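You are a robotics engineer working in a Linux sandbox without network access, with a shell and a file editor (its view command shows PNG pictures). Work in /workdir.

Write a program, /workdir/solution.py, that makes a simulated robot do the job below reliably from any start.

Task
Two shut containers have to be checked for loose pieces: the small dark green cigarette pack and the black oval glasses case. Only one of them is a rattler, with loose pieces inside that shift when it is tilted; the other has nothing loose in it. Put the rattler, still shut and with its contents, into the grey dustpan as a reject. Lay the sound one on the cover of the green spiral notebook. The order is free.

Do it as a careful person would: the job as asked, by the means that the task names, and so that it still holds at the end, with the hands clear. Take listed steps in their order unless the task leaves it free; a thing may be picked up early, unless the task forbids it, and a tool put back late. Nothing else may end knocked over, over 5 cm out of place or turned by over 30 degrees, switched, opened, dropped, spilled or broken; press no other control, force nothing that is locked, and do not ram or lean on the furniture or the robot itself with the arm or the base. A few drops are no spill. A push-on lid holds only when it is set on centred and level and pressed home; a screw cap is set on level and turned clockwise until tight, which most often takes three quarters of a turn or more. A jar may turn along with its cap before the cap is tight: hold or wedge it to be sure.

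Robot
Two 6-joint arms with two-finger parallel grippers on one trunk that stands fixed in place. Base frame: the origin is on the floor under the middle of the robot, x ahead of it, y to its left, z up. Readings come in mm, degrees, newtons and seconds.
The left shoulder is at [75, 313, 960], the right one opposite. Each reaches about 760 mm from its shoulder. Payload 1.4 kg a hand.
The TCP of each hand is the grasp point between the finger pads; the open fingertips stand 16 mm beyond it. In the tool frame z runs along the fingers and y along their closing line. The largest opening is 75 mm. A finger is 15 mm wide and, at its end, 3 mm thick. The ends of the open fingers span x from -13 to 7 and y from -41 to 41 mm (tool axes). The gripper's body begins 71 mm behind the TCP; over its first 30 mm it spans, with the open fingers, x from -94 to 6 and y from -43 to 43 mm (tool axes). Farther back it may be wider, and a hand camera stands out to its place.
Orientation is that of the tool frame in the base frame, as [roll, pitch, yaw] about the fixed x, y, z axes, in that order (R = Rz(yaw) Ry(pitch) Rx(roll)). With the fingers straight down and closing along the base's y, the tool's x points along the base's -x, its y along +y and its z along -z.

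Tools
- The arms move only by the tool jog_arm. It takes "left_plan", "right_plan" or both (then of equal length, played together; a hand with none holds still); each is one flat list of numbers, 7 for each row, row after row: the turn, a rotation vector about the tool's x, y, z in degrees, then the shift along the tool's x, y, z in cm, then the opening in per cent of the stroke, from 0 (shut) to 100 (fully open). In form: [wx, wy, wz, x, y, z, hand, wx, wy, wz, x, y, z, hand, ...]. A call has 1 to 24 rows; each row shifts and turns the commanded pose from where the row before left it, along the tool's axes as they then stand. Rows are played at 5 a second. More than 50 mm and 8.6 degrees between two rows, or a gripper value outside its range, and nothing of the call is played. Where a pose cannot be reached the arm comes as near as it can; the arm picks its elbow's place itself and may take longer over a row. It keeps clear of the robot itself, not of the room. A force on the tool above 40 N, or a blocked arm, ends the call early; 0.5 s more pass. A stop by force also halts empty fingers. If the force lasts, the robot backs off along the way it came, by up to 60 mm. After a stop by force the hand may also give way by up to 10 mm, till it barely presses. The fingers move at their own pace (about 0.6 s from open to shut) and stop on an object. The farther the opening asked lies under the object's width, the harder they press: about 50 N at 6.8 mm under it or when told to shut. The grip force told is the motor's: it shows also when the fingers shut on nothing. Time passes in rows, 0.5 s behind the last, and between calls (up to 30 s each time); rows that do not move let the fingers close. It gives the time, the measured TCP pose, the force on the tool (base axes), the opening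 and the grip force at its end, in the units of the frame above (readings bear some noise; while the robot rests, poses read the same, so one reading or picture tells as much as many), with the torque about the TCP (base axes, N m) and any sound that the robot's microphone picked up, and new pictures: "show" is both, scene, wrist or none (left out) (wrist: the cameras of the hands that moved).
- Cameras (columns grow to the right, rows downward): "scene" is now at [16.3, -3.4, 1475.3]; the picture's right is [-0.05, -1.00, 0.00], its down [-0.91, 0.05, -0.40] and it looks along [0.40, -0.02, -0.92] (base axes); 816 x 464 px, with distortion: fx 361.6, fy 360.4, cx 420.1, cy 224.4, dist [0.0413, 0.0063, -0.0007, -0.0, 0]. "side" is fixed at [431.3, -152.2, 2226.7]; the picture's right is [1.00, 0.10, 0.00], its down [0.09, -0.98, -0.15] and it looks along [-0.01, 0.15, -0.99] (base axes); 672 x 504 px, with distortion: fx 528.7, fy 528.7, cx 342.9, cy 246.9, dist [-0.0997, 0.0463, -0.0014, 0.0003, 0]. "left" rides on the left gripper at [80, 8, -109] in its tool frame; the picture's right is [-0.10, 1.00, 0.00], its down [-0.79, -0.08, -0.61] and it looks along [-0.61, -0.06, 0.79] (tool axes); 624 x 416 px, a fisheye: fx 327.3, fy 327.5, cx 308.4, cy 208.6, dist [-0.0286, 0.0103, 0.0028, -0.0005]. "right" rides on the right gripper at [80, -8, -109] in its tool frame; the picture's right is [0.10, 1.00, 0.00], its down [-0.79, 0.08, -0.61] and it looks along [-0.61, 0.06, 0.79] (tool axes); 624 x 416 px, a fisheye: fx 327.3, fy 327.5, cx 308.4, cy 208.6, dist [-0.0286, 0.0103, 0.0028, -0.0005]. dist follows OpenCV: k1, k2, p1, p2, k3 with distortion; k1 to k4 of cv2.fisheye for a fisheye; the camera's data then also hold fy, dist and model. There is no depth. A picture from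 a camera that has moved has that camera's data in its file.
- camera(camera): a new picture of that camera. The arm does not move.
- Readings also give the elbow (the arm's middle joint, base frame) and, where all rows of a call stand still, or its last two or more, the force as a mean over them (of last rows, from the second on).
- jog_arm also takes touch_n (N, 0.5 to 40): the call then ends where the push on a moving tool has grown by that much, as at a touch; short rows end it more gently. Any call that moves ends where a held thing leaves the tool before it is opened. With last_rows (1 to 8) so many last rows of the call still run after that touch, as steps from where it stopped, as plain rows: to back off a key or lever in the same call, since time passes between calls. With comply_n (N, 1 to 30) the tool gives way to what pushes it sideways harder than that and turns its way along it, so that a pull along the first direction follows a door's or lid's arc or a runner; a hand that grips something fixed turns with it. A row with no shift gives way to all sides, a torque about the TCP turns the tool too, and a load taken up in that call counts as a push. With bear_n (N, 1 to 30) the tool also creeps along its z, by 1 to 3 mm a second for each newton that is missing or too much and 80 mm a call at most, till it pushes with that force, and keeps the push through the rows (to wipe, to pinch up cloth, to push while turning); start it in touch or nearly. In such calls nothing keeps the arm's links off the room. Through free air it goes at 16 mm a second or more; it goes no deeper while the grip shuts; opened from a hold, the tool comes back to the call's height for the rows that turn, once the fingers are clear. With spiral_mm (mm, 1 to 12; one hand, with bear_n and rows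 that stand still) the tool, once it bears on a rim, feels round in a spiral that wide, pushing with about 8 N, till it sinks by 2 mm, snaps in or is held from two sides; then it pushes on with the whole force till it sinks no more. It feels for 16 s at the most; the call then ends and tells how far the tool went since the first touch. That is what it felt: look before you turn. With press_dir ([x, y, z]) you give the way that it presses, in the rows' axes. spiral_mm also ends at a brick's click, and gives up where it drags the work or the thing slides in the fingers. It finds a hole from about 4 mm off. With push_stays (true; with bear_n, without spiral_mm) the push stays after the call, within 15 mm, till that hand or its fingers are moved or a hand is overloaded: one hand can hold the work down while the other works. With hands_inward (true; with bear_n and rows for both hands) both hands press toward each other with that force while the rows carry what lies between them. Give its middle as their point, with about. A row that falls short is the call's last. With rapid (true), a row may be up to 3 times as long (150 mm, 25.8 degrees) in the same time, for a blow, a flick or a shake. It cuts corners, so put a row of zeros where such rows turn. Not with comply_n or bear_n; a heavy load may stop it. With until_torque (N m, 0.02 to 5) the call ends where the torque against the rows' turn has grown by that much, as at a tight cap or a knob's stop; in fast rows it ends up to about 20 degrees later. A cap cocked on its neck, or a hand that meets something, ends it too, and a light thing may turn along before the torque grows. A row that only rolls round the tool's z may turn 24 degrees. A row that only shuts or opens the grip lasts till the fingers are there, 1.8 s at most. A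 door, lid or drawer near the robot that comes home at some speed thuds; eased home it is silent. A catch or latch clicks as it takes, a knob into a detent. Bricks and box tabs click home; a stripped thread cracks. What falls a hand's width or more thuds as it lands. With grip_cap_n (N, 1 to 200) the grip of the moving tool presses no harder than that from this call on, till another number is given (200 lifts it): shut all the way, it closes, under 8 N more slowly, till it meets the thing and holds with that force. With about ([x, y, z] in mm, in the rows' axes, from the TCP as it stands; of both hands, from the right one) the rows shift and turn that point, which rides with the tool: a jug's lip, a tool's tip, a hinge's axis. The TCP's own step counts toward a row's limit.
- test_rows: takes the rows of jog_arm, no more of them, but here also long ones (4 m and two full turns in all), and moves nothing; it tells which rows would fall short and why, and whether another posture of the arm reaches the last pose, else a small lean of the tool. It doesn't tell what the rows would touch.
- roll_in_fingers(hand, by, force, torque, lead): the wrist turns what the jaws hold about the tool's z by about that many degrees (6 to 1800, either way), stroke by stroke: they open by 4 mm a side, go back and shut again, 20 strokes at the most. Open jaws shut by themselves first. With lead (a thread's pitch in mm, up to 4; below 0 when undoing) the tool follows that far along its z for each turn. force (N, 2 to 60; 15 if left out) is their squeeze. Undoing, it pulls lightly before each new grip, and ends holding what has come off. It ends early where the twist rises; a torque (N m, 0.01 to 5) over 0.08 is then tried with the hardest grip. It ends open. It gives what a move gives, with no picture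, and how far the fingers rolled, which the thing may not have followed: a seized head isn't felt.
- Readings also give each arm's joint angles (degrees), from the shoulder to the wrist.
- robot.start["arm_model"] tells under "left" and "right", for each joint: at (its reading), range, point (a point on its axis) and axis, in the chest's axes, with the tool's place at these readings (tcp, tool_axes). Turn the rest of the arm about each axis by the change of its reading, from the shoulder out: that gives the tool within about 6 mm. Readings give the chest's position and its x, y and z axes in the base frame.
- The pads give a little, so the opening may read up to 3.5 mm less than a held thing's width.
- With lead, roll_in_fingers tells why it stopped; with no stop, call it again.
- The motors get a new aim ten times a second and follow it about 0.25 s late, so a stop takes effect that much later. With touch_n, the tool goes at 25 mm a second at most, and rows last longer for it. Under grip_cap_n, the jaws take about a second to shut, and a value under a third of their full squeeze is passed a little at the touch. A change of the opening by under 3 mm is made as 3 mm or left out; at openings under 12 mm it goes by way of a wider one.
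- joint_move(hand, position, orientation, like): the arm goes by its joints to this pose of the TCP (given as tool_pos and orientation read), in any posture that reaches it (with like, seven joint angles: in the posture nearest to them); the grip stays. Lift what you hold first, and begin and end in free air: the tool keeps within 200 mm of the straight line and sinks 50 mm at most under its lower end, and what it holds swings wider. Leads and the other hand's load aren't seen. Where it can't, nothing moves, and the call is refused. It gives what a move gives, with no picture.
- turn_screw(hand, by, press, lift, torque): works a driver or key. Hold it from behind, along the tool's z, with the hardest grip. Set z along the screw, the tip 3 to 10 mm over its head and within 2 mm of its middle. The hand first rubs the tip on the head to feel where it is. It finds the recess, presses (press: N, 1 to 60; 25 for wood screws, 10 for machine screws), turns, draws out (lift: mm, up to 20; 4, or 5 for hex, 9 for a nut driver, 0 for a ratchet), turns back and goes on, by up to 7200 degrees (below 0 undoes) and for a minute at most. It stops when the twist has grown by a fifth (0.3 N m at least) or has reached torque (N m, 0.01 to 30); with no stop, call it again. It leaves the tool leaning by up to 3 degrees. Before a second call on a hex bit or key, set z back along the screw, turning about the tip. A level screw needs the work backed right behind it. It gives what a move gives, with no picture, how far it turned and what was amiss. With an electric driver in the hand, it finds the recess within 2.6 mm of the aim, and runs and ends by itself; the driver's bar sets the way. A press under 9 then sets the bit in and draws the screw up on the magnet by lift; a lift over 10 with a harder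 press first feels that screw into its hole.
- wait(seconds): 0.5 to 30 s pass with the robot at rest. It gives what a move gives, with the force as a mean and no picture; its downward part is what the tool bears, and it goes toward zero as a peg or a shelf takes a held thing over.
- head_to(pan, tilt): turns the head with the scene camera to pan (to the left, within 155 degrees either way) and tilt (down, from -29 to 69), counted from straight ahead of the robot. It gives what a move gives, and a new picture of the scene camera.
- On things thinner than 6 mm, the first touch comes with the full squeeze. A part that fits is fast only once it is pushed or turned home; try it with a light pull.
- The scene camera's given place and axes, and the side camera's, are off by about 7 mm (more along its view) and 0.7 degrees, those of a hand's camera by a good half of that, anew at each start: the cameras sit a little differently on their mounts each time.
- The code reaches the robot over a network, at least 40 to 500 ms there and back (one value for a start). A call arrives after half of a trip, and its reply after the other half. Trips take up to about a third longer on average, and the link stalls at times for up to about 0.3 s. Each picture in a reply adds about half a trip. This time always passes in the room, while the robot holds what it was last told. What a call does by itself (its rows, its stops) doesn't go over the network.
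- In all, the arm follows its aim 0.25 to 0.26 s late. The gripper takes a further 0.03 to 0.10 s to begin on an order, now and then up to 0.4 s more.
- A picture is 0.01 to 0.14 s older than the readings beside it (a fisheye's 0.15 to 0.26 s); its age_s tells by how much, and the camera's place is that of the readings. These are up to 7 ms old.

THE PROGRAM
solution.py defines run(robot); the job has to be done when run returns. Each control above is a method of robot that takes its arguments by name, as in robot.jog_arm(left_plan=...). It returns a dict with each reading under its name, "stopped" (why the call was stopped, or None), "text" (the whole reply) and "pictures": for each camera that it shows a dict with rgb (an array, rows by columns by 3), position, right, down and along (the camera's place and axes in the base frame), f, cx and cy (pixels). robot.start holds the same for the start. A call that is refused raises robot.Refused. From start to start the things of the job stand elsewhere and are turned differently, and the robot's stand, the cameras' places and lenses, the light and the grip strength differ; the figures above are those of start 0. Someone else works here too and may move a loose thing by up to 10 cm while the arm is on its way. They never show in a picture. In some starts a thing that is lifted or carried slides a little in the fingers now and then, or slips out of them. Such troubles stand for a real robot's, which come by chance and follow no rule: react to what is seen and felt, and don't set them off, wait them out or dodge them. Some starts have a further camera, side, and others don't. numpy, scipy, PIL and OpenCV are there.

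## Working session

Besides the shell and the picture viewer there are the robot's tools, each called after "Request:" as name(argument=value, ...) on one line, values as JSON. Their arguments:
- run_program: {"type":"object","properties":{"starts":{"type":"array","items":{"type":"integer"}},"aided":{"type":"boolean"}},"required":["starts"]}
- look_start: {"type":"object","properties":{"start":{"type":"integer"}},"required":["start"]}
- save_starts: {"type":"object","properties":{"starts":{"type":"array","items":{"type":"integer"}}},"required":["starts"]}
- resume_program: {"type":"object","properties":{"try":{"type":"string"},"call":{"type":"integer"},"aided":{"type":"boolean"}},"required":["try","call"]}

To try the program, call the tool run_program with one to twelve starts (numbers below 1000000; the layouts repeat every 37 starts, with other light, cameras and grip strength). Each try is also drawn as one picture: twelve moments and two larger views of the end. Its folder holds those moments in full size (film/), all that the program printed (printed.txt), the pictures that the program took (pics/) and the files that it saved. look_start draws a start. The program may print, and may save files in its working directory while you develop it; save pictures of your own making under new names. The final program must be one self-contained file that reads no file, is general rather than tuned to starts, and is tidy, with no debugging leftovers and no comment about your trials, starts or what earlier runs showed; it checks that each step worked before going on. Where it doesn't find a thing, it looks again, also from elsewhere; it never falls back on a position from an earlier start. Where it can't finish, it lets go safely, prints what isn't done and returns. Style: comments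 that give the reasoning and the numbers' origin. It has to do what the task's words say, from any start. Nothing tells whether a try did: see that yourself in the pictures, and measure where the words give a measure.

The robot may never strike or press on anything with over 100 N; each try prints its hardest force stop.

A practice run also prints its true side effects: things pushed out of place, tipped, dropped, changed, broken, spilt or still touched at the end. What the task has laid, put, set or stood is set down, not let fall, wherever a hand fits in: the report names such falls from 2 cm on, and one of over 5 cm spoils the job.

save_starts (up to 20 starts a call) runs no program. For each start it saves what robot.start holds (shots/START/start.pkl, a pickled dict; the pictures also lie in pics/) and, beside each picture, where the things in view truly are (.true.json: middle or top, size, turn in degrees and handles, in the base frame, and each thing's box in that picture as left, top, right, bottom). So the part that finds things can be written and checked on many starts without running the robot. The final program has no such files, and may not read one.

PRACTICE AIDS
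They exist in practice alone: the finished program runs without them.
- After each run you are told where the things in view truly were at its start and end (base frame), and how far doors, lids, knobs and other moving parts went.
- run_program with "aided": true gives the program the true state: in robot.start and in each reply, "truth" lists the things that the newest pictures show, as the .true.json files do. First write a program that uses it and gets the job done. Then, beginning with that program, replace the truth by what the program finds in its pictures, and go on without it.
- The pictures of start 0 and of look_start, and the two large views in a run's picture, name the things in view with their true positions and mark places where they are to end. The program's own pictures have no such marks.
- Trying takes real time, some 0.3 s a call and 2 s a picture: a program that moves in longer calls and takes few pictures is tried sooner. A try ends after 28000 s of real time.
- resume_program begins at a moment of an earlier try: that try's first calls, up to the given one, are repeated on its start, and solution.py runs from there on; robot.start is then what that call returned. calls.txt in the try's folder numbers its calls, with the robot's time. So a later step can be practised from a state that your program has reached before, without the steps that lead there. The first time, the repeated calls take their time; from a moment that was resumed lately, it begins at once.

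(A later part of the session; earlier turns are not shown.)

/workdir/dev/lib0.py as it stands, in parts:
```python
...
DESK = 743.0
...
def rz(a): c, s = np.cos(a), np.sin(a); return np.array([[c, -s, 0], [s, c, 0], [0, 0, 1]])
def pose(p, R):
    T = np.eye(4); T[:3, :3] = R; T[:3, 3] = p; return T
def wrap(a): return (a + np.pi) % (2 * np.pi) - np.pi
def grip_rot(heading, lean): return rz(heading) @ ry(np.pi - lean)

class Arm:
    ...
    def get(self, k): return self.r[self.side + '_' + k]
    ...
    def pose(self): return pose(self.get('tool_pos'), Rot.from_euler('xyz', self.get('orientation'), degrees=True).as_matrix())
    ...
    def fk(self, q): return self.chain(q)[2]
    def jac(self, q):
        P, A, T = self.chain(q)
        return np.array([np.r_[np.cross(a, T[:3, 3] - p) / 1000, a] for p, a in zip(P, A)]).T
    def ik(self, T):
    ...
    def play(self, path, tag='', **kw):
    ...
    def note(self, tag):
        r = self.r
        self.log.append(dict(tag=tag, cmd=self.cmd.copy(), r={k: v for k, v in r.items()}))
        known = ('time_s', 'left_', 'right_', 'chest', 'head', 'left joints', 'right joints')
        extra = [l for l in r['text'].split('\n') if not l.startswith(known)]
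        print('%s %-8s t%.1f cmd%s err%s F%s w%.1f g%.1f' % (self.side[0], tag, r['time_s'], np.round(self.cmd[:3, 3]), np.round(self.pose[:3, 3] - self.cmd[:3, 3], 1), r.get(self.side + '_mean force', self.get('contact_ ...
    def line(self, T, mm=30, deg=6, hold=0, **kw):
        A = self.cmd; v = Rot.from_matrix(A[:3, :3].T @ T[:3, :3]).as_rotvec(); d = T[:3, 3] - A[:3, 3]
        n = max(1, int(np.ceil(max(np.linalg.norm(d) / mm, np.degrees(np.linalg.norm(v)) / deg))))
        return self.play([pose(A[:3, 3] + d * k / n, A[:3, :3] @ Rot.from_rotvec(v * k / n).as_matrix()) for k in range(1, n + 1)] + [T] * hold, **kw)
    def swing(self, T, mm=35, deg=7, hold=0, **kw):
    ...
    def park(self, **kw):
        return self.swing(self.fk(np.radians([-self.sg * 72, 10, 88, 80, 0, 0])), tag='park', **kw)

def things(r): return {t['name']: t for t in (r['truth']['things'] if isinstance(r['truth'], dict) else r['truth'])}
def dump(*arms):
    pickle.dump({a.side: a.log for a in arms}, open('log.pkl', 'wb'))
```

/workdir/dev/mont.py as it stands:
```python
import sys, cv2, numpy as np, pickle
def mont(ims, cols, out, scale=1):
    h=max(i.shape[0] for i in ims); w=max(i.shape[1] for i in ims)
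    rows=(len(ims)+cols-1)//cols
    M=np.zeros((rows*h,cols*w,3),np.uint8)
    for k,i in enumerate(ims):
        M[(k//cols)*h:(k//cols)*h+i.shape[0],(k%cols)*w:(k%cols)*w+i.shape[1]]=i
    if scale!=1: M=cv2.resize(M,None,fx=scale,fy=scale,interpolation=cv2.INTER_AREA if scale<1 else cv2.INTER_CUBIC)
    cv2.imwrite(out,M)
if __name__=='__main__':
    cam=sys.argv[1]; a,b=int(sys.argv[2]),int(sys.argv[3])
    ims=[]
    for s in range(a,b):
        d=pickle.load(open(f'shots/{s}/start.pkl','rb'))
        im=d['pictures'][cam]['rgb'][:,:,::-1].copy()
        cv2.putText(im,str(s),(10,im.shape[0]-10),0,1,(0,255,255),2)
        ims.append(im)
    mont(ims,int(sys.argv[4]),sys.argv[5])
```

```bash
cd /workdir; ls runs/004_start17; cat > dev/a1.py <<'E'
import sys; sys.path.insert(0,'dev')
from lib0 import *
from mont import mont
class Rb: pass
for run in ['004_start9','004_start17']:
    log=pickle.load(open(f'runs/{run}/log.pkl','rb'))
    ims=[]
    for side in log:
        rb=Rb(); rb.start=log[side][0]['r']; A=Arm(rb,side)
        D=[];TA=[]
        for e in log[side]:
            A.r=e['r']
            if side+'_mean force' not in A.r: continue
            dq=A.ik(e['cmd'])-A.ik(A.pose)
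            tau=-A.jac(A.q).T@np.r_[A.get('mean force'),A.get('moment')]
            D.append(dq);TA.append(tau)
            if A.r['pictures']: 
                ims.append(A.r['pictures'][side]['rgb'][:,:,::-1])
                if run.endswith('t9'): print([ (t['centre'],t['yaw']) for t in A.r['truth'] if t['name']=='notebook'], end=' ')
        D=np.array(D);TA=np.array(TA)
        print(run,side,'fk-pose',np.round(A.fk(A.q)[:3,3]-A.pose[:3,3],1))
        print(' kp',np.round((D*TA).sum(0)/(D*D).sum(0),1),' dq max deg',np.round(np.degrees(abs(D).max(0)),2),'corr',[round(np.corrcoef(D[:,i],TA[:,i])[0,1],2) for i in range(6)])
    mont(ims[:9],3,f'dev/m_{run}.png')
E
python3 dev/a1.py
```

```text
calls.txt
film
film.png
log.pkl
pics
printed.txt
solution.py
[([466.0, 34.0, 749.0], -28.0)] [([466.0, 34.0, 749.0], -28.0)] [([466.0, 34.0, 749.0], -28.0)] [([466.0, 34.0, 749.0], -28.0)] [([558.0, 69.0, 749.0], -31.0)] [([558.0, 69.0, 749.0], -31.0)] [([558.0, 69.0, 749.0], -31.0)] [([558.0, 69.0, 749.0], -31.0)] 004_start9 left fk-pose [0.4 0.1 0.4]
 kp [  52.8  -29.2   84.1 -112.6    6.1   14.9]  dq max deg [0.34 1.18 1.15 0.59 0.45 0.43] corr [np.float64(0.95), np.float64(-0.7), np.float64(0.54), np.float64(-0.56), np.float64(0.3), np.float64(0.66)]
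[([558.0, 69.0, 749.0], -31.0)] [([558.0, 69.0, 749.0], -31.0)] [([558.0, 69.0, 749.0], -31.0)] [([558.0, 69.0, 749.0], -31.0)] [([558.0, 69.0, 749.0], -31.0)] [([558.0, 69.0, 749.0], -31.0)] [([558.0, 69.0, 749.0], -31.0)] [([558.0, 69.0, 749.0], -31.0)] 004_start9 right fk-pose [0.3 0.1 0.2]
 kp [ 35.6 -43.6 216.2 -92.7   6.1  19. ]  dq max deg [0.36 0.99 0.72 0.73 0.62 0.74] corr [np.float64(0.44), np.float64(-0.64), np.float64(0.86), np.float64(-0.62), np.float64(0.8), np.float64(0.67)]
004_start17 left fk-pose [0.2 0.  0.3]
 kp [ 48.7 -12.  124.5 -72.8  10.8   8.9]  dq max deg [0.2  0.88 0.66 0.87 0.48 0.65] corr [np.float64(0.86), np.float64(-0.4), np.float64(0.91), np.float64(-0.79), np.float64(0.58), np.float64(0.78)]
004_start17 right fk-pose [-0.  -0.2  0.2]
 kp [  69.7  -46.4  156.8 -111.6   11.2   26. ]  dq max deg [0.25 0.97 0.8  0.6  0.51 0.5 ] corr [np.float64(0.84), np.float64(-0.75), np.float64(0.78), np.float64(-0.67), np.float64(0.78), np.float64(0.8)]
```

View /workdir/dev/m_004_start17.png

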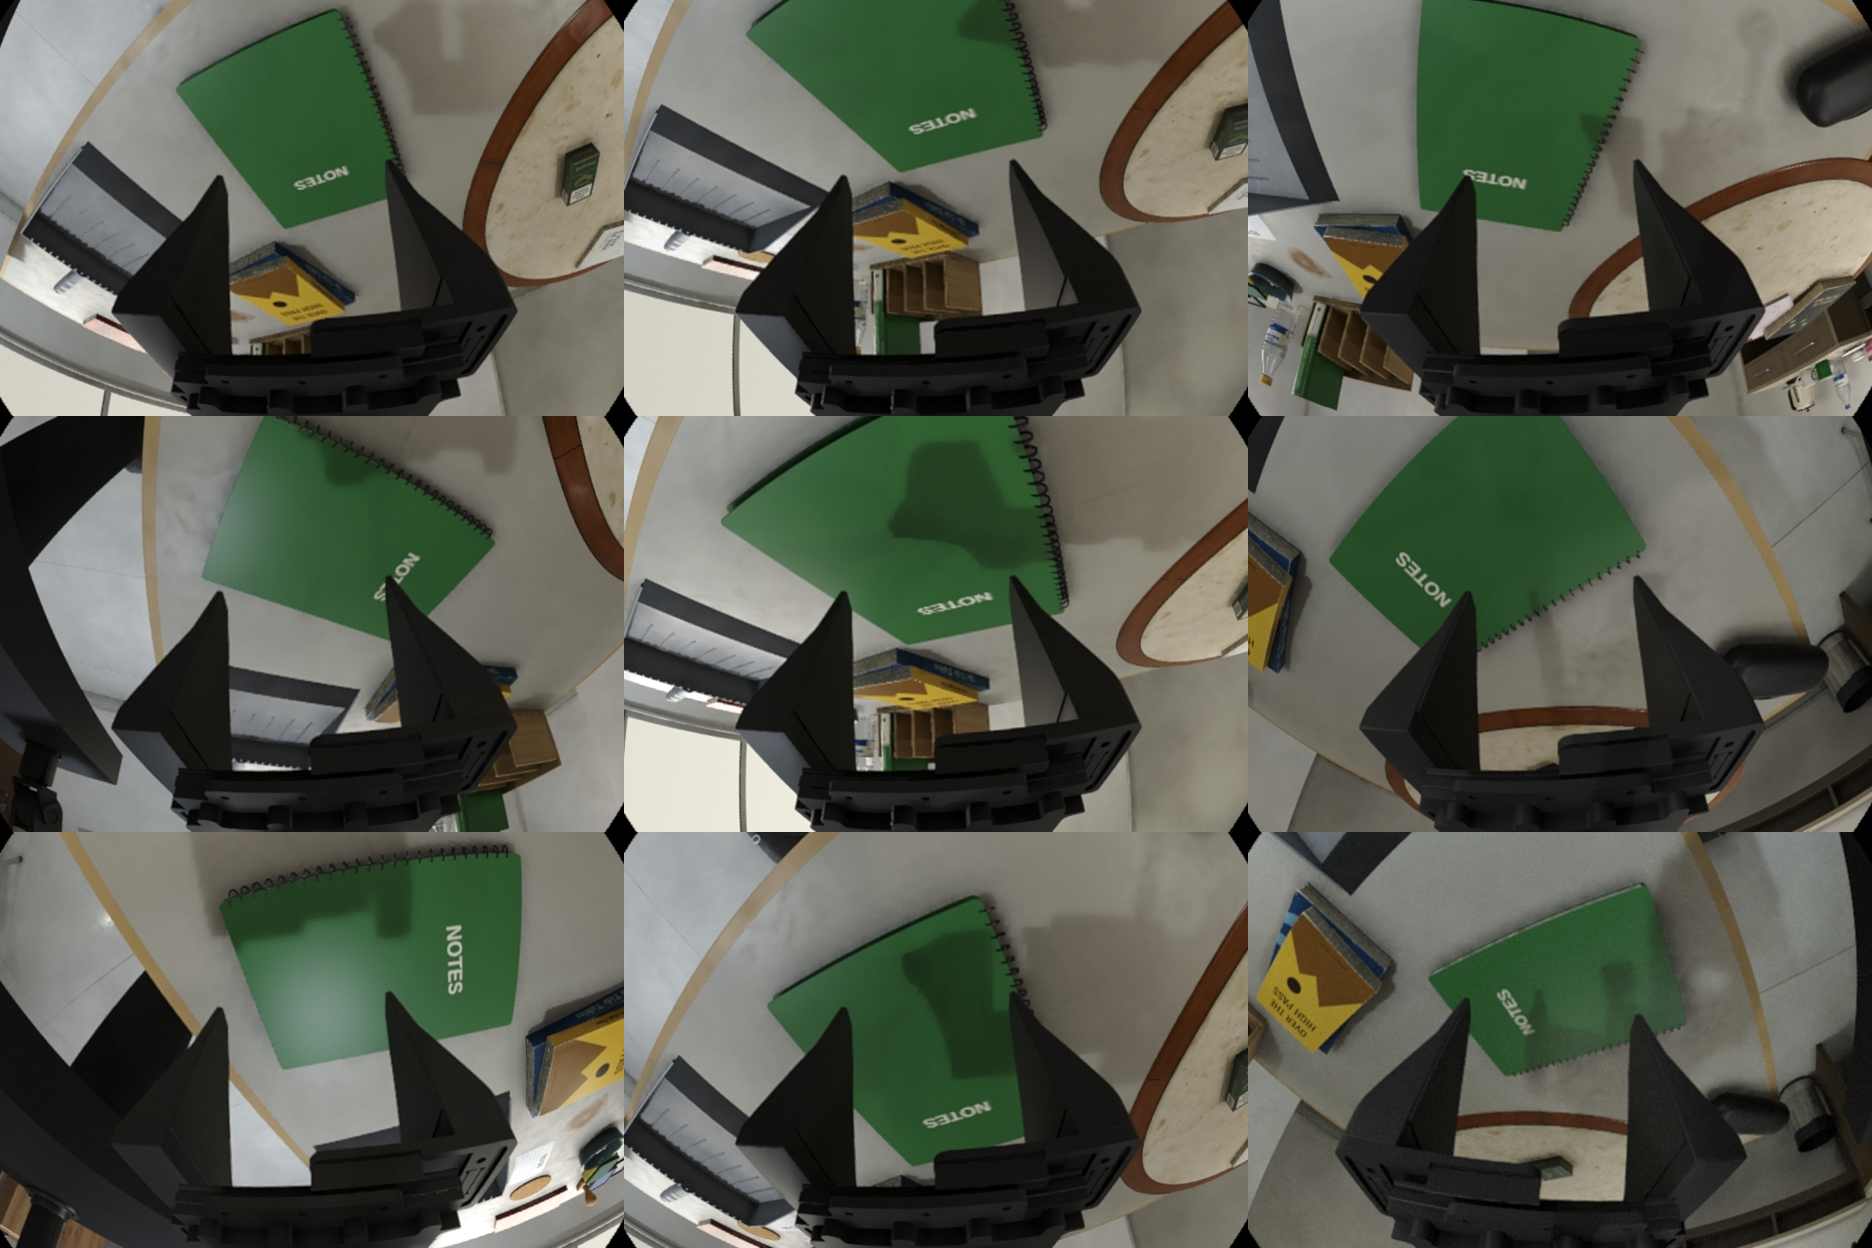

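```bash
cd /workdir; cat > dev/cam0.py <<'E'
import numpy as np, cv2
class Cam:
    def __init__(self, d):
        self.rgb = d['rgb']; self.p = np.array(d['position'], float)
        R = np.array([d['right'], d['down'], d['along']], float); u, _, v = np.linalg.svd(R); self.R = u @ v
        self.f = np.array([d['f'], d.get('fy', d['f'])]); self.c = np.array([d['cx'], d['cy']])
        self.dist = np.array(d.get('dist', np.zeros(5)), float); self.fish = d.get('model') == 'fisheye'
    def proj(self, P):
        return self.pix((np.asarray(P, float) - self.p) @ self.R.T)
    def pix(self, Q):
        k = self.dist
        if self.fish:
            r = np.maximum(np.hypot(Q[..., 0], Q[..., 1]), 1e-9); t = np.arctan2(r, Q[..., 2]); t2 = t * t
            xy = Q[..., :2] * (t * (1 + t2 * (k[0] + t2 * (k[1] + t2 * (k[2] + t2 * k[3])))) / r)[..., None]
        else:
            z = np.maximum(Q[..., 2], 1e-3); x, y = Q[..., 0] / z, Q[..., 1] / z; r2 = x * x + y * y
            g = 1 + r2 * (k[0] + r2 * (k[1] + r2 * k[4]))
            xy = np.stack([x * g + 2 * k[2] * x * y + k[3] * (r2 + 2 * x * x), y * g + k[2] * (r2 + 2 * y * y) + 2 * k[3] * x * y], -1)
        return xy * self.f + self.c
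    def rays(self, uv):
        uv = np.asarray(uv, float).reshape(-1, 2); k = self.dist; xy = (uv - self.c) / self.f
        if self.fish:
            d = np.maximum(np.linalg.norm(xy, axis=1), 1e-9); t = d.copy()
            for _ in range(8):
                t2 = t * t; t = d / (1 + t2 * (k[0] + t2 * (k[1] + t2 * (k[2] + t2 * k[3]))))
            Q = np.c_[xy * (np.sin(t) / d)[:, None], np.cos(t)]
        else:
            Q = np.c_[cv2.undistortPoints(xy.reshape(-1, 1, 2), np.eye(3), k).reshape(-1, 2), np.ones(len(xy))]
            Q /= np.linalg.norm(Q, axis=1)[:, None]
        return Q @ self.R
    def hit(self, uv, z):
        d = self.rays(uv); return self.p + d * ((z - self.p[2]) / d[:, 2])[:, None]
E
cat > dev/a2.py <<'E'
import sys; sys.path.insert(0,'dev')
from lib0 import *
from cam0 import *
from mont import mont
from scipy.optimize import least_squares
for run in ['004_start9','004_start17']:
    log=pickle.load(open(f'runs/{run}/log.pkl','rb')); ims=[]
    for side in log:
        for e in log[side]:
            r=e['r']
            if not r['pictures']: continue
            c=Cam(r['pictures'][side]); t=things(r)['notebook']
            T=pose(r[side+'_tool_pos'],Rot.from_euler('xyz',r[side+'_orientation'],degrees=True).as_matrix())
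            Rn=rz(np.radians(t['yaw'])); C=np.array([*t['centre'][:2],755.0])
            im=c.rgb.astype(np.float32); im=cv2.GaussianBlur(im,(0,0),0.8)
            g=(im[...,1]-im[...,0])/(im.sum(2)/3+10)
            m=(g>0.2).astype(np.uint8); n,lab,st,_=cv2.connectedComponentsWithStats(m); k=1+st[1:,4].argmax()
            cn=max(cv2.findContours((lab==k).astype(np.uint8),0,1)[0],key=len)[:,0].astype(float)
            dark=cv2.dilate((cv2.GaussianBlur(im.max(2),(0,0),1)<45).astype(np.uint8),np.ones((7,7)))
            ok=(cn[:,0]>2)&(cn[:,1]>2)&(cn[:,0]<620)&(dark[cn[:,1].astype(int),cn[:,0].astype(int)]==0)
            d=c.rays(cn[ok])
            def res(x):
                Rr=Rot.from_rotvec(x[:3]/57.3).as_matrix(); p=T[:3,3]+x[3:6]+Rr@(c.p-T[:3,3]); dd=d@Rr.T
                H=(p+dd*((755-p[2])/dd[:,2])[:,None]-C)@Rn
                return np.r_[np.maximum(abs(H[:,0]-1.5)-76,abs(H[:,1])-105),x[:3]/8,x[3:]/20]
            s=least_squares(res,np.zeros(6),loss='soft_l1',f_scale=1)
            s=least_squares(res,s.x,loss='cauchy',f_scale=0.7)
            az=np.arctan2(T[1,3]-(300 if side=='left' else -300),T[0,3]-60)
            print(run[4:],side,np.round(r[side+'_joint angles']),'rot(rad,tan,z)',np.round(rz(-az)@s.x[:3],1),'tcp',np.round(rz(-az)@s.x[3:],1),'res %.2f'%np.median(abs(s.fun)))
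            v=c.rgb[:,:,::-1].copy()
            P=np.array([[sx*77.5,u*105,0] for sx in(-1,1) for u in np.linspace(-1,1,30)]+[[u*77.5,sx*105,0] for sx in(-1,1) for u in np.linspace(-1,1,30)])@Rn.T+C
            for u in c.proj(P): cv2.circle(v,tuple(u.astype(int)),1,(0,0,255),-1)
            for y in(-37.5,37.5):
                for x in (-13,7):
                    u=c.proj(T[:3,:3]@[x,y,16]+T[:3,3]); cv2.circle(v,tuple(u.astype(int)),2,(0,255,255),-1)
            ims.append(v)
    mont([ims[i] for i in (0,4,8,12)],2,f'dev/m_{run}.png')
E
python3 dev/a2.py
```

```text
start9 left [33. 30.  0. 83. 56. 90.  0.] rot(rad,tan,z) [ 0.7  0.9 -0.3] tcp [2.2 5.2 3.6] res 0.29
start9 left [ 33.  26.   0. 101.  23.  90.   0.] rot(rad,tan,z) [ 1.2  0.1 -0. ] tcp [-3.2  4.7  0.2] res 0.28
start9 left [32. 37.  0. 80. 55. 96. 38.] rot(rad,tan,z) [ 1.5  0.4 -0.6] tcp [-2.3  1.8  2.3] res 0.26
start9 left [ 34.  37.   0.  79.  56.  84. -38.] rot(rad,tan,z) [ 1.1 -2.7  0.1] tcp [-11.3   2.5  -0.5] res 0.45
start9 left [ 34.  32.   0. 108.  11.  90.  -0.] rot(rad,tan,z) [ 1.4 -0.4 -0.7] tcp [-6.5  2.5 -1.1] res 0.47
start9 left [28. 40.  0. 79. 60. 90. 74.] rot(rad,tan,z) [ 1.   0.6 -1. ] tcp [-3.4  5.5  1.8] res 0.32
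start9 left [ 39.  41.   0.  79.  60.  90. -74.] rot(rad,tan,z) [ 0.3  0.3 -0.2] tcp [-7.3  4.8  6.6] res 0.28
start9 left [34. 46.  0. 78. 55. 90. -0.] rot(rad,tan,z) [ 2.2 -1.3 -0.5] tcp [ 5.5 -0.1 -6.4] res 0.21
start9 right [39. 41.  0. 65. 64. 90.  0.] rot(rad,tan,z) [ 0.6  1.5 -2.9] tcp [0.3 5.5 9.5] res 0.45
start9 right [39. 34.  0. 89. 27. 90.  0.] rot(rad,tan,z) [ 1.9  1.  -1.4] tcp [-10.2  -0.5   6.3] res 0.34
start9 right [ 40.  47.   0.  62.  63.  84. -38.] rot(rad,tan,z) [ 2.8  0.7 -1.8] tcp [-4.9 -5.9 12.7] res 0.51
start9 right [38. 48.  0. 61. 63. 96. 38.] rot(rad,tan,z) [29.1 -9.  11.9] tcp [  86.5 -114.1 -107.7] res 0.15
start9 right [39. 40.  0. 94. 17. 90.  0.] rot(rad,tan,z) [ 1.9  1.1 -1.6] tcp [-13.1  -0.7   6.6] res 0.49
start9 right [ 44.  50.   0.  61.  68.  90. -74.] rot(rad,tan,z) [ 1.2  3.8 -2.1] tcp [ 0.3 -3.5 18. ] res 0.39
start9 right [34. 51.  0. 61. 68. 90. 74.] rot(rad,tan,z) [ 1.1  0.5 -2.6] tcp [-1.3 -1.7  6.3] res 0.30
start9 right [39. 57.  0. 58. 64. 90.  0.] rot(rad,tan,z) [-0.1  0.6 -0. ] tcp [ 127.6   13.  -167.7] res 0.00
start17 left [31. 21.  0. 97. 52. 90.  0.] rot(rad,tan,z) [-1.3  0.9  1.7] tcp [-0.9  8.1  5.7] res 0.28
start17 left [ 31.  17.   0. 114.  20.  90.   0.] rot(rad,tan,z) [-4.8  3.6 -2.1] tcp [ 0.6 24.7 10.4] res 0.29
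start17 left [30. 27.  0. 96. 50. 96. 38.] rot(rad,tan,z) [-0.7  1.6  1.8] tcp [-0.9  3.6  7.3] res 0.46
start17 left [ 32.  27.   0.  95.  50.  84. -38.] rot(rad,tan,z) [-2.   1.   1.4] tcp [-3.7 12.9  6.7] res 0.38
start17 left [ 31.  24.   0. 120.   7.  90.  -0.] rot(rad,tan,z) [-2.8  2.2 -1.4] tcp [-6.2 14.8  7.8] res 0.39
start17 left [25. 30.  0. 96. 53. 90. 73.] rot(rad,tan,z) [0.5 2.4 2.3] tcp [0.5 0.7 8.1] res 0.25
start17 left [ 38.  31.   0.  95.  54.  90. -73.] rot(rad,tan,z) [-1.   0.5  2.3] tcp [-1.1  4.9  3.1] res 0.26
start17 left [32. 37.  0. 95. 48. 90. -0.] rot(rad,tan,z) [-0.7  0.8  1.3] tcp [-1.   5.5  4.7] res 0.24
start17 right [45. 42.  0. 64. 63. 90.  0.] rot(rad,tan,z) [-1.   3.7  5.2] tcp [ -8.8 -19.6  -4.7] res 0.30
start17 right [45. 35.  0. 88. 28. 90.  0.] rot(rad,tan,z) [-2.8  4.   4.4] tcp [ -7.4 -16.3 -12.8] res 0.28
start17 right [ 46.  48.   0.  60.  64.  84. -38.] rot(rad,tan,z) [-1.9  2.7  4.6] tcp [ -8.3 -18.5  -6.1] res 0.36
start17 right [44. 48.  0. 59. 64. 96. 38.] rot(rad,tan,z) [-1.   5.3  5.3] tcp [ -6.3 -14.1  -2.8] res 0.23
start17 right [45. 40.  0. 94. 17. 90.  0.] rot(rad,tan,z) [-3.3  4.3  3.9] tcp [ -6.9 -17.2 -12.7] res 0.23
start17 right [ 50.  51.   0.  60.  68.  90. -74.] rot(rad,tan,z) [-2.   2.8  4.6] tcp [ -4.8 -17.7  -4.4] res 0.24
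start17 right [40. 52.  0. 60. 69. 90. 74.] rot(rad,tan,z) [ -8.6  80.2 -34.7] tcp [ 63.9 -89.6 -90.1] res 1.37
start17 right [44. 58.  0. 57. 65. 90.  0.] rot(rad,tan,z) [-1.   2.   4.5] tcp [ -7.4 -15.7  -7.3] res 0.20
```

View /workdir/dev/m_004_start17.png

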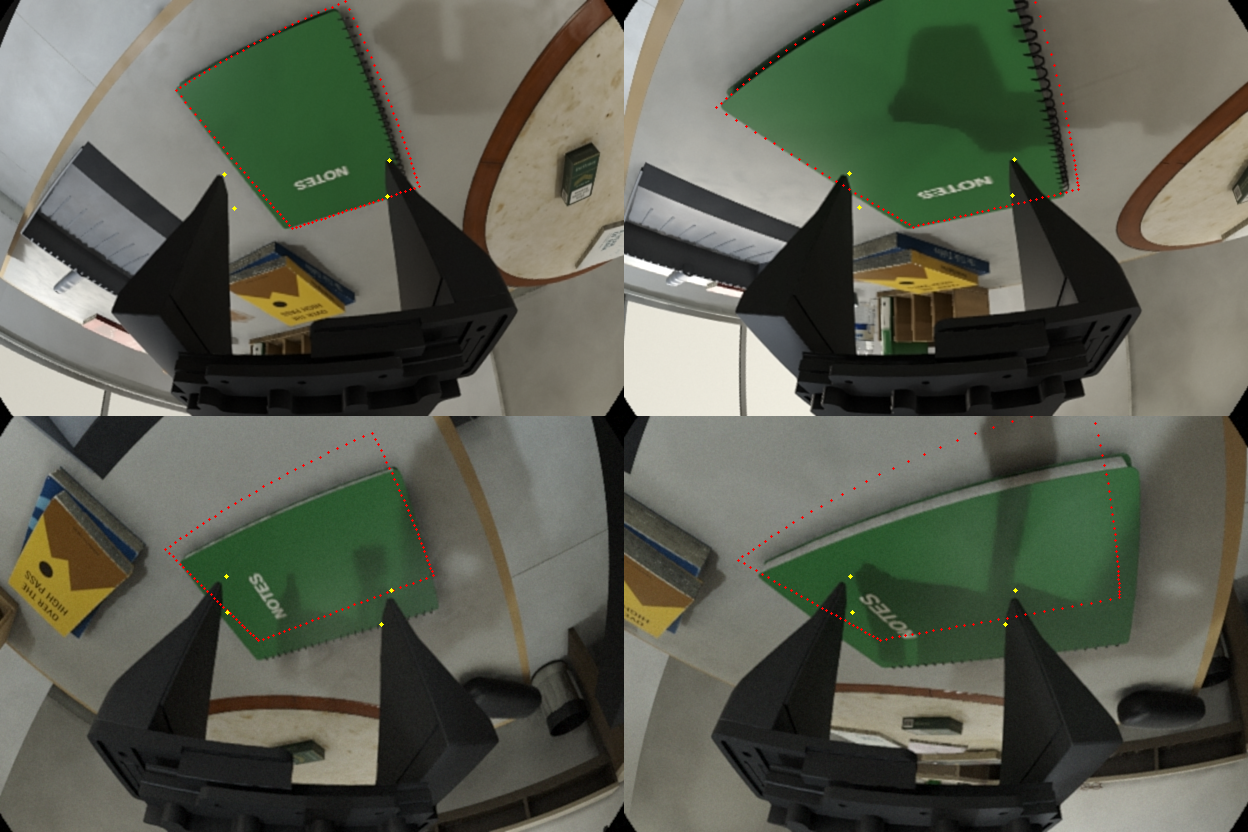

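```bash
cd /workdir
sed -i "s/^        print('%s %-8s/        say('%s %-8s/" dev/lib0.py
cat >> dev/lib0.py <<'E'
def say(*a):
    with open('trace.txt', 'a') as f: print(*a, file=f)
E
cat > dev/e3.py <<'E'
def run(robot):
    L, R = Arm(robot, 'left'), Arm(robot, 'right')
    try:
        R.park()
        for name, cap in (('cigarette pack', 8), ('glasses case', 15)):
            L.park(); th = things(robot.head_to(pan=10, tilt=55))
            t = th[name]; c = np.array(t['centre']); yaw = np.radians(t['yaw'] + (90 if name[0] == 'c' else 0))
            az = np.arctan2(*(c - L.root)[1::-1])
            if abs(wrap(yaw - az)) > np.pi / 2: yaw += np.pi
            for lean in (0, 10, 20, 30):
                G = pose([c[0], c[1], DESK + 18], grip_rot(yaw, np.radians(lean)))
                if L.ok(G) and L.ok(pose(G[:3, 3] + [0, 0, 90], G[:3, :3])): break
            say(name, lean, np.degrees(L.ik(G)).round())
            up = lambda h: pose(G[:3, 3] + [0, 0, h], G[:3, :3])
            L.swing(up(90), hold=2, show='wrist', tag='above')
            L.line(up(50), hold=2, show='wrist', tag='above')
            for h in (35, 25, 20, 15, 10, 5, 0, -5, -10, -15):
                L.line(up(h), hold=2, tag='down%d' % h)
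            L.line(up(0), hold=2, show='wrist', tag='at')
            L.grip = 0; L.line(L.cmd, hold=6, grip_cap_n=cap, show='wrist', tag='shut')
            L.line(up(90), hold=2, tag='lift', show='wrist')
            H = pose([400, 300, 950], grip_rot(0, np.radians(20)))
            L.swing(H, hold=2, tag='home'); q0 = L.ik(H)
            for j, angs in ((3, (-15, -30, -45, -60, -80, -40, 0, 25, 0)), (4, (20, 40, 60, 80, 0, -40, -80, 0))):
                for a in angs:
                    q = q0.copy(); q[j] += np.radians(a)
                    L.swing(L.fk(q), hold=2, tag='j%d %d' % (j, a))
            for ax in (0, 1):
                d = np.zeros(3); d[ax] = 60
                P = [H @ pose(d * s, np.eye(3)) for s in (1, 1, -1, -1, 1, 1, -1, -1, 0, 0)]
                L.play(P, rapid=True, tag='shake%d' % ax)
            L.line(H, hold=2, show='wrist', tag='after')
            L.swing(up(90)); L.line(up(40), hold=1); L.line(up(-15), mm=5, touch_n=4, tag='touch')
            L.cmd = L.pose
            L.line(L.cmd, hold=2, tag='rest')
            L.grip = 100; L.line(L.cmd, hold=3, tag='open', show='wrist')
            L.line(up(90), tag='up')
        L.swing(pose([380, 200, 900], grip_rot(0, 0)), hold=3)
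        R.swing(pose([340, -10, 1000], grip_rot(np.radians(70), np.radians(40))), hold=3, show='both')
        L.grip = 0
        L.line(L.cmd, hold=5)
        L.r = robot.camera(camera='right'); L.note('pic')
        L.swing(pose([380, 200, 900], grip_rot(np.radians(70), 0)), hold=3)
        L.r = robot.camera(camera='right'); L.note('pic')
    finally:
        dump(L, R)
E
cat dev/lib0.py dev/e3.py > solution.py
```

```text
(no output)
```

Request:
run_program(starts=[4,12], aided=true)

```text
start 4: the program crashed; ended at 10 s after 3 calls; force stops 0; side effects: none; picture: runs/005_start4/film.png
truly, at the start (base frame, mm): cigarette pack middle [605.0, 359.0, 753.0], turned 8.0 degrees; dustpan middle [423.0, -318.0, 775.0], turned 90.0 degrees; glasses case middle [423.0, 198.0, 763.0], turned 177.0 degrees; notebook middle [530.0, 70.0, 749.0], turned 90.0 degrees; cigarette pack lid middle [599.0, 400.0, 756.0], turned to -0.0 degrees (shut 0.0, open 150.0); cover of the yellow paperback book middle [648.0, -112.0, 775.0], turned to -0.0 degrees (shut 0.0, open 180.0); front half of the yellow paperback book middle [648.0, -112.0, 772.0], turned to -0.0 degrees (shut 0.0, open 180.0)
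truly, at the end (base frame, mm): cigarette pack middle [605.0, 359.0, 753.0], turned 8.0 degrees; dustpan middle [423.0, -318.0, 775.0], turned 90.0 degrees; glasses case middle [423.0, 198.0, 763.0], turned 177.0 degrees; notebook middle [530.0, 70.0, 749.0], turned 90.0 degrees
truly, parts that move: cigarette pack lid turns from 0 (shut) to 150 (open) degrees: -0 at the start, -0 to -0 on the way, -0 at the end; cover of the yellow paperback book turns from 0 (shut) to 180 (open) degrees: -0 at the start, -0 to -0 on the way, -0 at the end; front half of the yellow paperback book turns from 0 (shut) to 180 (open) degrees: -0 at the start, -0 to -0 on the way, -0 at the end
AttributeError: 'NoneType' object has no attribute 'degrees'

The above exception was the direct cause of the following exception:

Traceback (most recent call last):
  File "solution.py", line 115, in run
    say(name, lean, np.degrees(L.ik(G)).round())
                    ~~~~~~~~~~^^^^^^^^^
TypeError: loop of ufunc does not support argument 0 of type NoneType which has no callable degrees method

start 12: the program crashed; ended at 185 s after 94 calls; force stops 0; side effects: cigarette pack was let fall 4 cm into its place; picture: runs/005_start12/film.png
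truly, at the start (base frame, mm): cigarette pack middle [560.0, 356.0, 753.0], turned -155.0 degrees; dustpan middle [395.0, -313.0, 775.0], turned 85.0 degrees; glasses case middle [351.0, 252.0, 763.0], turned -106.0 degrees; notebook middle [548.0, 146.0, 749.0], turned 81.0 degrees; cover of the yellow paperback book middle [648.0, -62.0, 775.0], turned to -0.0 degrees (shut 0.0, open 180.0); front half of the yellow paperback book middle [648.0, -62.0, 772.0], turned to -0.0 degrees (shut 0.0, open 180.0); yellow paperback book middle [648.0, -62.0, 765.0], turned -94.0 degrees; cover of the blue paperback book middle [650.0, -65.0, 760.0], turned to -0.0 degrees (shut 0.0, open 180.0)
truly, at the end (base frame, mm): cigarette pack middle [561.0, 353.0, 753.0], turned -155.0 degrees; dustpan middle [395.0, -313.0, 775.0], turned 85.0 degrees; glasses case middle [344.0, 257.0, 763.0], turned -105.0 degrees; notebook middle [548.0, 146.0, 749.0], turned 81.0 degrees; cigarette pack lid middle [578.0, 315.0, 756.0], turned to 0.0 degrees (shut 0.0, open 150.0); cover of the yellow paperback book middle [648.0, -62.0, 775.0], turned to -0.0 degrees (shut 0.0, open 180.0); front half of the yellow paperback book middle [648.0, -62.0, 772.0], turned to -0.0 degrees (shut 0.0, open 180.0); yellow paperback book middle [648.0, -62.0, 765.0], turned -94.0 degrees; cover of the blue paperback book middle [650.0, -65.0, 760.0], turned to -0.0 degrees (shut 0.0, open 180.0); front half of the blue paperback book middle [650.0, -65.0, 756.0], turned to -0.0 degrees (shut 0.0, open 180.0); blue paperback book middle [650.0, -65.0, 747.0], turned -86.0 degrees
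truly, parts that move: cover of the yellow paperback book turns from 0 (shut) to 180 (open) degrees: -0 at the start, -0 to -0 on the way, -0 at the end; front half of the yellow paperback book turns from 0 (shut) to 180 (open) degrees: -0 at the start, -0 to -0 on the way, -0 at the end; cover of the blue paperback book turns from 0 (shut) to 180 (open) degrees: -0 at the start, -0 to -0 on the way, -0 at the end; cigarette pack lid turns from 0 (shut) to 150 (open) degrees: -0 at the start, -0 to -0 on the way, 0 at the end; front half of the blue paperback book turns from 0 (shut) to 180 (open) degrees: -0 at the start, -0 to -0 on the way, -0 at the end
Traceback (most recent call last):
  File "solution.py", line 144, in run
    L.r = robot.camera(camera='right'); L.note('pic')
                                        ~~~~~~^^^^^^^
  File "solution.py", line 76, in note
    say('%s %-8s t%.1f cmd%s err%s F%s w%.1f g%.1f' % (self.side[0], tag, r['time_s'], np.round(self.cmd[:3, 3]), np.round(self.pose[:3, 3] - self.cmd[:3, 3], 1), r.get(self.side + '_mean force', self.get('contact_force')), self.get('width'), self.get('grasp_force')), r['stopped'] or '', *extra)
                                                                          ~^^^^^^^^^^
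KeyError: 'time_s'
```

```bash
cd /workdir; cut -c1-260 runs/005_start12/trace.txt | sed 's/  */ /g'; ls runs/005_start12/pics | grep png | tr '\n' ' '
```

```text
r park t4.4 cmd[ 147. -568. 1004.] err[-1.3 -1.2 -0.7] F[2.4, -4.8, 2.4] w74.9 g0.2 
l park t7.3 cmd[ 147. 568. 1004.] err[ 0.5 -1. 0.7] F[-1.0, -5.2, -2.9] w74.9 g0.0 
cigarette pack 10 [ 5. 65. 53. 58. 9. 70.]
l above t13.5 cmd[560. 356. 851.] err[0.4 2. 4. ] F[-9.57, -1.21, -0.96] w74.9 g0.0 
l above t14.9 cmd[560. 356. 811.] err[1.7 2. 7.1] F[2.22, 0.58, 1.61] w74.9 g0.0 
l down35 t16.2 cmd[560. 356. 796.] err[1.8 1.2 7.9] F[-0.2, 0.22, 2.27] w74.9 g0.1 
l down25 t17.4 cmd[560. 356. 786.] err[1.7 1.1 6.8] F[0.61, 0.42, 1.0] w74.9 g0.1 
l down20 t18.5 cmd[560. 356. 781.] err[0.5 1.2 6.5] F[2.64, 0.18, 1.32] w74.9 g0.2 
l down15 t19.7 cmd[560. 356. 776.] err[1.1 1.8 8.5] F[-2.78, -0.12, 1.37] w74.9 g0.0 
l down10 t20.9 cmd[560. 356. 771.] err[2.7 1.3 9. ] F[-1.94, 0.26, 1.89] w74.9 g0.1 
l down5 t22.1 cmd[560. 356. 766.] err[1.6 1.1 8.2] F[1.01, 0.53, 1.71] w74.9 g0.1 
l down0 t23.3 cmd[560. 356. 761.] err[1.8 1.3 8.4] F[-2.21, 0.38, 1.86] w74.9 g0.0 
l down-5 t24.5 cmd[560. 356. 756.] err[-0.3 1.1 6.4] F[-8.37, -0.59, 1.61] w74.9 g0.1 
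l down-10 t25.7 cmd[560. 356. 751.] err[-0.1 1.2 11. ] F[-3.9, -0.19, 3.2] w74.9 g0.1 
l down-15 t26.9 cmd[560. 356. 746.] err[-0.3 1.3 15.5] F[-9.62, -0.82, 4.61] w74.9 g0.0 
l at t28.1 cmd[560. 356. 761.] err[-0.2 1.3 1.9] F[3.97, 0.61, -0.24] w74.9 g0.0 
l shut t32.1 cmd[560. 356. 761.] err[-0.5 0.8 3.2] F[0.46, 0.31, -0.04] w46.0 g6.2 
l lift t33.8 cmd[560. 356. 851.] err[-1.2 1.7 -4.2] F[-0.88, -0.31, -1.39] w46.0 g6.3 
l home t36.8 cmd[400. 300. 950.] err[ 0.6 -1.3 -1.1] F[3.67, 0.85, 0.54] w46.0 g6.8 
l j3 -15 t38.4 cmd[461. 300. 969.] err[-2. -0.4 -2.5] F[4.34, 0.09, 0.72] w46.0 g6.5 
l j3 -30 t40.0 cmd[ 515. 300. 1003.] err[-1.6 0.3 -3.3] F[2.2, -0.25, 0.31] w46.0 g6.7 
l j3 -45 t41.6 cmd[ 558. 300. 1049.] err[-1.4 -0.2 -4.8] F[0.37, 0.43, -0.09] w46.0 g6.8 
l j3 -60 t43.2 cmd[ 588. 300. 1106.] err[-1.1 -0.4 -6. ] F[-0.15, 0.54, -0.03] w46.0 g6.3 
l j3 -80 t44.8 cmd[ 603. 300. 1189.] err[ 0.4 0.7 -5.3] F[-0.08, 0.19, 0.34] w46.0 g7.0 
l j3 -40 t47.0 cmd[ 545. 300. 1033.] err[-0.3 0.7 -3.5] F[-1.25, 0.02, -1.01] w46.0 g6.0 
l j3 0 t49.1 cmd[400. 300. 950.] err[ 0.2 -0.2 -2.3] F[-2.35, 0.09, -1.39] w46.0 g6.0 
l j3 25 t51.0 cmd[294. 300. 955.] err[ 1. 0. -1.8] F[-0.08, -0.47, -0.92] w46.0 g7.1 
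l j3 0 t52.7 cmd[400. 300. 950.] err[-2.3 -0.2 -1.2] F[-0.37, 0.18, -0.8] w46.0 g5.8 
l j4 20 t54.3 cmd[397. 243. 959.] err[-0.1 0.9 -0.6] F[3.22, 0.46, 1.29] w46.0 g6.5 
l j4 40 t55.9 cmd[387. 193. 987.] err[-0.1 1.8 -1.5] F[2.03, -0.23, 0.19] w46.0 g6.4 
l j4 60 t57.5 cmd[ 372. 156. 1028.] err[ 0.1 2.7 -1.4] F[-4.47, -1.6, -1.74] w46.0 g6.1 
l j4 80 t59.1 cmd[ 353. 136. 1079.] err[ 1.9 1.3 -3.5] F[2.9, 1.39, 1.1] w46.0 g6.1 
l j4 0 t62.5 cmd[400. 300. 950.] err[-1.5 0.8 -1.2] F[-2.22, -0.41, -1.41] w46.0 g6.2 
l j4 -40 t64.7 cmd[387. 407. 987.] err[-1.1 -0.4 -2.1] F[0.25, 0.11, -0.55] w46.0 g6.8 
l j4 -80 t66.9 cmd[ 353. 464. 1079.] err[ 1.2 -0.1 -1.7] F[-0.23, 0.58, -0.65] w46.0 g6.2 
l j4 0 t70.3 cmd[400. 300. 950.] err[-0.6 -1. -2.3] F[-2.93, 0.14, -1.93] w46.0 g6.4 
l shake0 t72.8 cmd[400. 300. 950.] err[ 0.8 -2.3 0.5] F[3.4, -1.7, 0.7] w46.0 g6.3 
l shake1 t75.4 cmd[400. 300. 950.] err[ 3.3 -2.9 -7.4] F[4.1, -0.4, 0.1] w46.0 g6.3 
l after t76.6 cmd[400. 300. 950.] err[ 3.3 -2.8 -7.5] F[4.11, -0.08, 0.36] w46.0 g6.4 
l t79.2 cmd[560. 356. 851.] err[1.7 1.4 4. ] F[-11.5, -1.2, -1.4] w46.0 g6.6 
l t80.4 cmd[560. 356. 801.] err[2.4 0.2 6.3] F[1.3, -0.2, 0.6] w46.0 g6.0 
l touch t81.5 cmd[560. 356. 746.] err[-0.2 0.1 57.5] F[0.4, 0.0, -1.2] w46.0 g6.4 stopped in row 2 (left hand): the force on the tool changed by as much as was asked; the commanded pose now lies on the row's line, as far along as the tool got stopped in ro
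l rest t82.7 cmd[560. 356. 804.] err[ 0.5 -0.4 4.4] F[-4.45, -0.78, -0.04] w46.0 g6.5 
l open t85.1 cmd[560. 356. 804.] err[ 0.7 -0.9 4.7] F[0.75, -0.11, -0.09] w74.9 g0.0 
l up t86.1 cmd[560. 356. 851.] err[ 1.2 -0.6 5.4] F[-11.7, -0.9, -0.3] w74.9 g0.1 
l park t90.7 cmd[ 147. 568. 1004.] err[4.4 5.4 0.4] F[2.4, 4.1, 2.3] w74.9 g0.0 
glasses case 0 [ -1. 27. 126. 26. -0. -75.]
l above t95.5 cmd[351. 252. 851.] err[ 4.2 -0.1 6.5] F[1.17, 0.13, 1.67] w74.9 g0.1 
l above t96.9 cmd[351. 252. 811.] err[ 2.8 -1.5 5.9] F[-0.59, 0.83, 1.97] w74.9 g0.0 
l down35 t98.1 cmd[351. 252. 796.] err[ 3.7 -0.9 4.8] F[-0.17, -0.38, 1.71] w74.9 g0.1 
l down25 t99.3 cmd[351. 252. 786.] err[ 2.7 -1. 5.7] F[-0.52, -0.06, 2.3] w74.9 g0.0 
l down20 t100.5 cmd[351. 252. 781.] err[ 3.5 -1. 5.4] F[-0.37, 0.24, 1.91] w74.9 g0.0 
l down15 t101.7 cmd[351. 252. 776.] err[ 2.2 -1.1 5.6] F[-0.3, 0.0, 2.2] w74.9 g0.0 
l down10 t102.9 cmd[351. 252. 771.] err[ 1.7 -1. 5.1] F[-0.59, 0.16, 1.87] w74.9 g0.1 
l down5 t104.1 cmd[351. 252. 766.] err[ 1.7 -1.2 5.6] F[-0.56, 0.49, 2.36] w74.9 g0.1 
l down0 t105.3 cmd[351. 252. 761.] err[ 2.7 -1.2 6.6] F[-0.04, 0.19, 2.25] w74.9 g0.1 
l down-5 t106.5 cmd[351. 252. 756.] err[ 2.5 -0.8 8.9] F[0.06, 0.31, 4.5] w74.9 g0.0 
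l down-10 t107.7 cmd[351. 252. 751.] err[ 2.4 -0.3 13.4] F[0.1, 0.03, 7.84] w74.9 g0.1 
l down-15 t108.8 cmd[351. 252. 746.] err[ 2.4 -0.9 17.5] F[-0.88, 0.37, 12.85] w74.9 g0.1 
l at t110.0 cmd[351. 252. 761.] err[ 2.1 -1.2 4. ] F[2.54, 0.39, 1.12] w74.9 g0.0 
l shut t112.9 cmd[351. 252. 761.] err[-0.4 -0.9 3.9] F[1.67, 0.6, 1.83] w61.2 g15.9 
l lift t114.5 cmd[351. 252. 851.] err[-2.3 0.7 -3.1] F[-0.05, -0.23, -2.75] w61.2 g16.2 
l home t117.8 cmd[400. 300. 950.] err[-2.7 0.5 -3.3] F[-0.46, -0.73, -3.77] w61.2 g16.4 
l j3 -15 t119.3 cmd[461. 300. 969.] err[-5.4 0.1 -5.3] F[1.75, -0.18, -1.53] w61.2 g16.2 
l j3 -30 t120.9 cmd[ 515. 300. 1003.] err[-4.9 0.6 -7. ] F[-3.73, -0.3, -3.2] w61.2 g16.3 
l j3 -45 t122.5 cmd[ 558. 300. 1049.] err[-2.7 1.1 -8.8] F[1.32, -0.35, -0.45] w61.2 g16.2 
l j3 -60 t124.2 cmd[ 588. 300. 1106.] err[ -0.4 0.7 -10.6] F[2.5, -0.01, -0.38] w61.2 g16.7 
l j3 -80 t125.8 cmd[ 603. 300. 1189.] err[ 3.4 2.1 -13.3] F[-1.39, -0.3, -2.54] w61.2 g15.8 
l j3 -40 t128.0 cmd[ 545. 300. 1033.] err[-0.8 0.4 -6. ] F[1.86, -0.25, -0.91] w61.2 g16.0 
l j3 0 t130.2 cmd[400. 300. 950.] err[ 0. 0.8 -2.3] F[2.88, -0.32, -0.37] w61.2 g16.3 
l j3 25 t132.0 cmd[294. 300. 955.] err[ 1.5 2.3 -1. ] F[2.0, -0.38, -1.61] w61.2 g16.2 
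l j3 0 t133.8 cmd[400. 300. 950.] err[-4.6 2.3 -1.4] F[-1.87, -0.21, -2.13] w61.2 g16.7 
l j4 20 t135.4 cmd[397. 243. 959.] err[-1.8 4. -1.1] F[0.75, 0.05, -1.6] w61.2 g16.1 
l j4 40 t137.0 cmd[387. 193. 987.] err[-2.2 4.5 -2. ] F[0.69, 0.57, -1.59] w61.2 g15.8 
l j4 60 t138.6 cmd[ 372. 156. 1028.] err[-0.1 4.2 -3. ] F[0.18, -0.31, -1.19] w61.2 g16.1 
l j4 80 t140.2 cmd[ 353. 136. 1079.] err[ 0.5 3.7 -1.6] F[-3.0, -1.62, -1.97] w61.2 g16.2 
l j4 0 t143.6 cmd[400. 300. 950.] err[-0.4 -0.1 -2.3] F[-1.61, 0.53, -2.2] w61.2 g15.9 
l j4 -40 t145.8 cmd[387. 407. 987.] err[ 2. -0.4 -4.9] F[1.33, 0.04, -0.76] w61.2 g15.8 
l j4 -80 t148.0 cmd[ 353. 464. 1079.] err[ 5.8 2. -7.3] F[3.15, -2.43, -0.22] w61.2 g16.1 
l j4 0 t151.4 cmd[400. 300. 950.] err[-1.4 2.1 -3.1] F[1.44, -0.6, -1.87] w61.2 g16.1 
l shake0 t154.0 cmd[400. 300. 950.] err[-0.1 0.2 -2. ] F[4.0, 0.5, 0.6] w61.2 g16.3 
l shake1 t156.6 cmd[400. 300. 950.] err[ 5.1 0. -3.7] F[4.4, 0.0, 0.0] w61.2 g15.7 
l after t157.8 cmd[400. 300. 950.] err[ 4.6 -0.1 -3.8] F[4.82, -0.05, 0.21] w61.2 g15.6 
l t160.6 cmd[351. 252. 851.] err[1.4 4.4 3.2] F[0.3, -0.5, 0.7] w61.2 g16.0 
l t161.8 cmd[351. 252. 801.] err[1.4 2.9 3.7] F[0.1, 0.7, 1.2] w61.2 g15.9 
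l touch t164.4 cmd[351. 252. 746.] err[ 1. 2. 19.5] F[1.4, 0.0, 1.0] w61.2 g15.6 stopped in row 10 (left hand): the force on the tool changed by as much as was asked; the commanded pose now lies on the row's line, as far along as the tool got stopped in 
l rest t165.7 cmd[352. 254. 766.] err[-0.1 -0.2 0.1] F[2.05, 0.54, -0.19] w61.2 g16.2 
l open t167.3 cmd[352. 254. 766.] err[ 1.6 -0.8 1.1] F[0.81, 0.14, 0.13] w74.9 g0.1 
l up t168.6 cmd[351. 252. 851.] err[-3.8 0.3 -2.7] F[1.4, 1.0, -2.7] w74.9 g0.1 
l t172.0 cmd[380. 200. 900.] err[-0.1 1.3 2.8] F[-3.88, 1.46, -0.6] w74.9 g0.0 
r t177.4 cmd[ 340. -10. 1000.] err[ 1.6 0.7 -0.1] F[5.6, 4.3, 2.4] w74.9 g0.1 
r t178.6 cmd[ 340. -10. 1000.] err[ 1.5 0.7 -0.4] F[2.8, 1.91, 1.63] w74.9 g0.0 
l t185.0 cmd[380. 200. 900.] err[-0.6 0.6 3.1] F[-0.9, 0.52, 0.2] w0.8 g0.1 
000_left.png 000_right.png 000_scene.png 000_side.png 004_scene.png 005_left.png 007_left.png 020_left.png 021_left.png 023_left.png 051_left.png 057_left.png 061_scene.png 062_left.png 063_left.png 077_left.png 078_left.png 079_left.png 106_left.png 112_left.png 117_right.png 117_scene.png 119_right.png 
```

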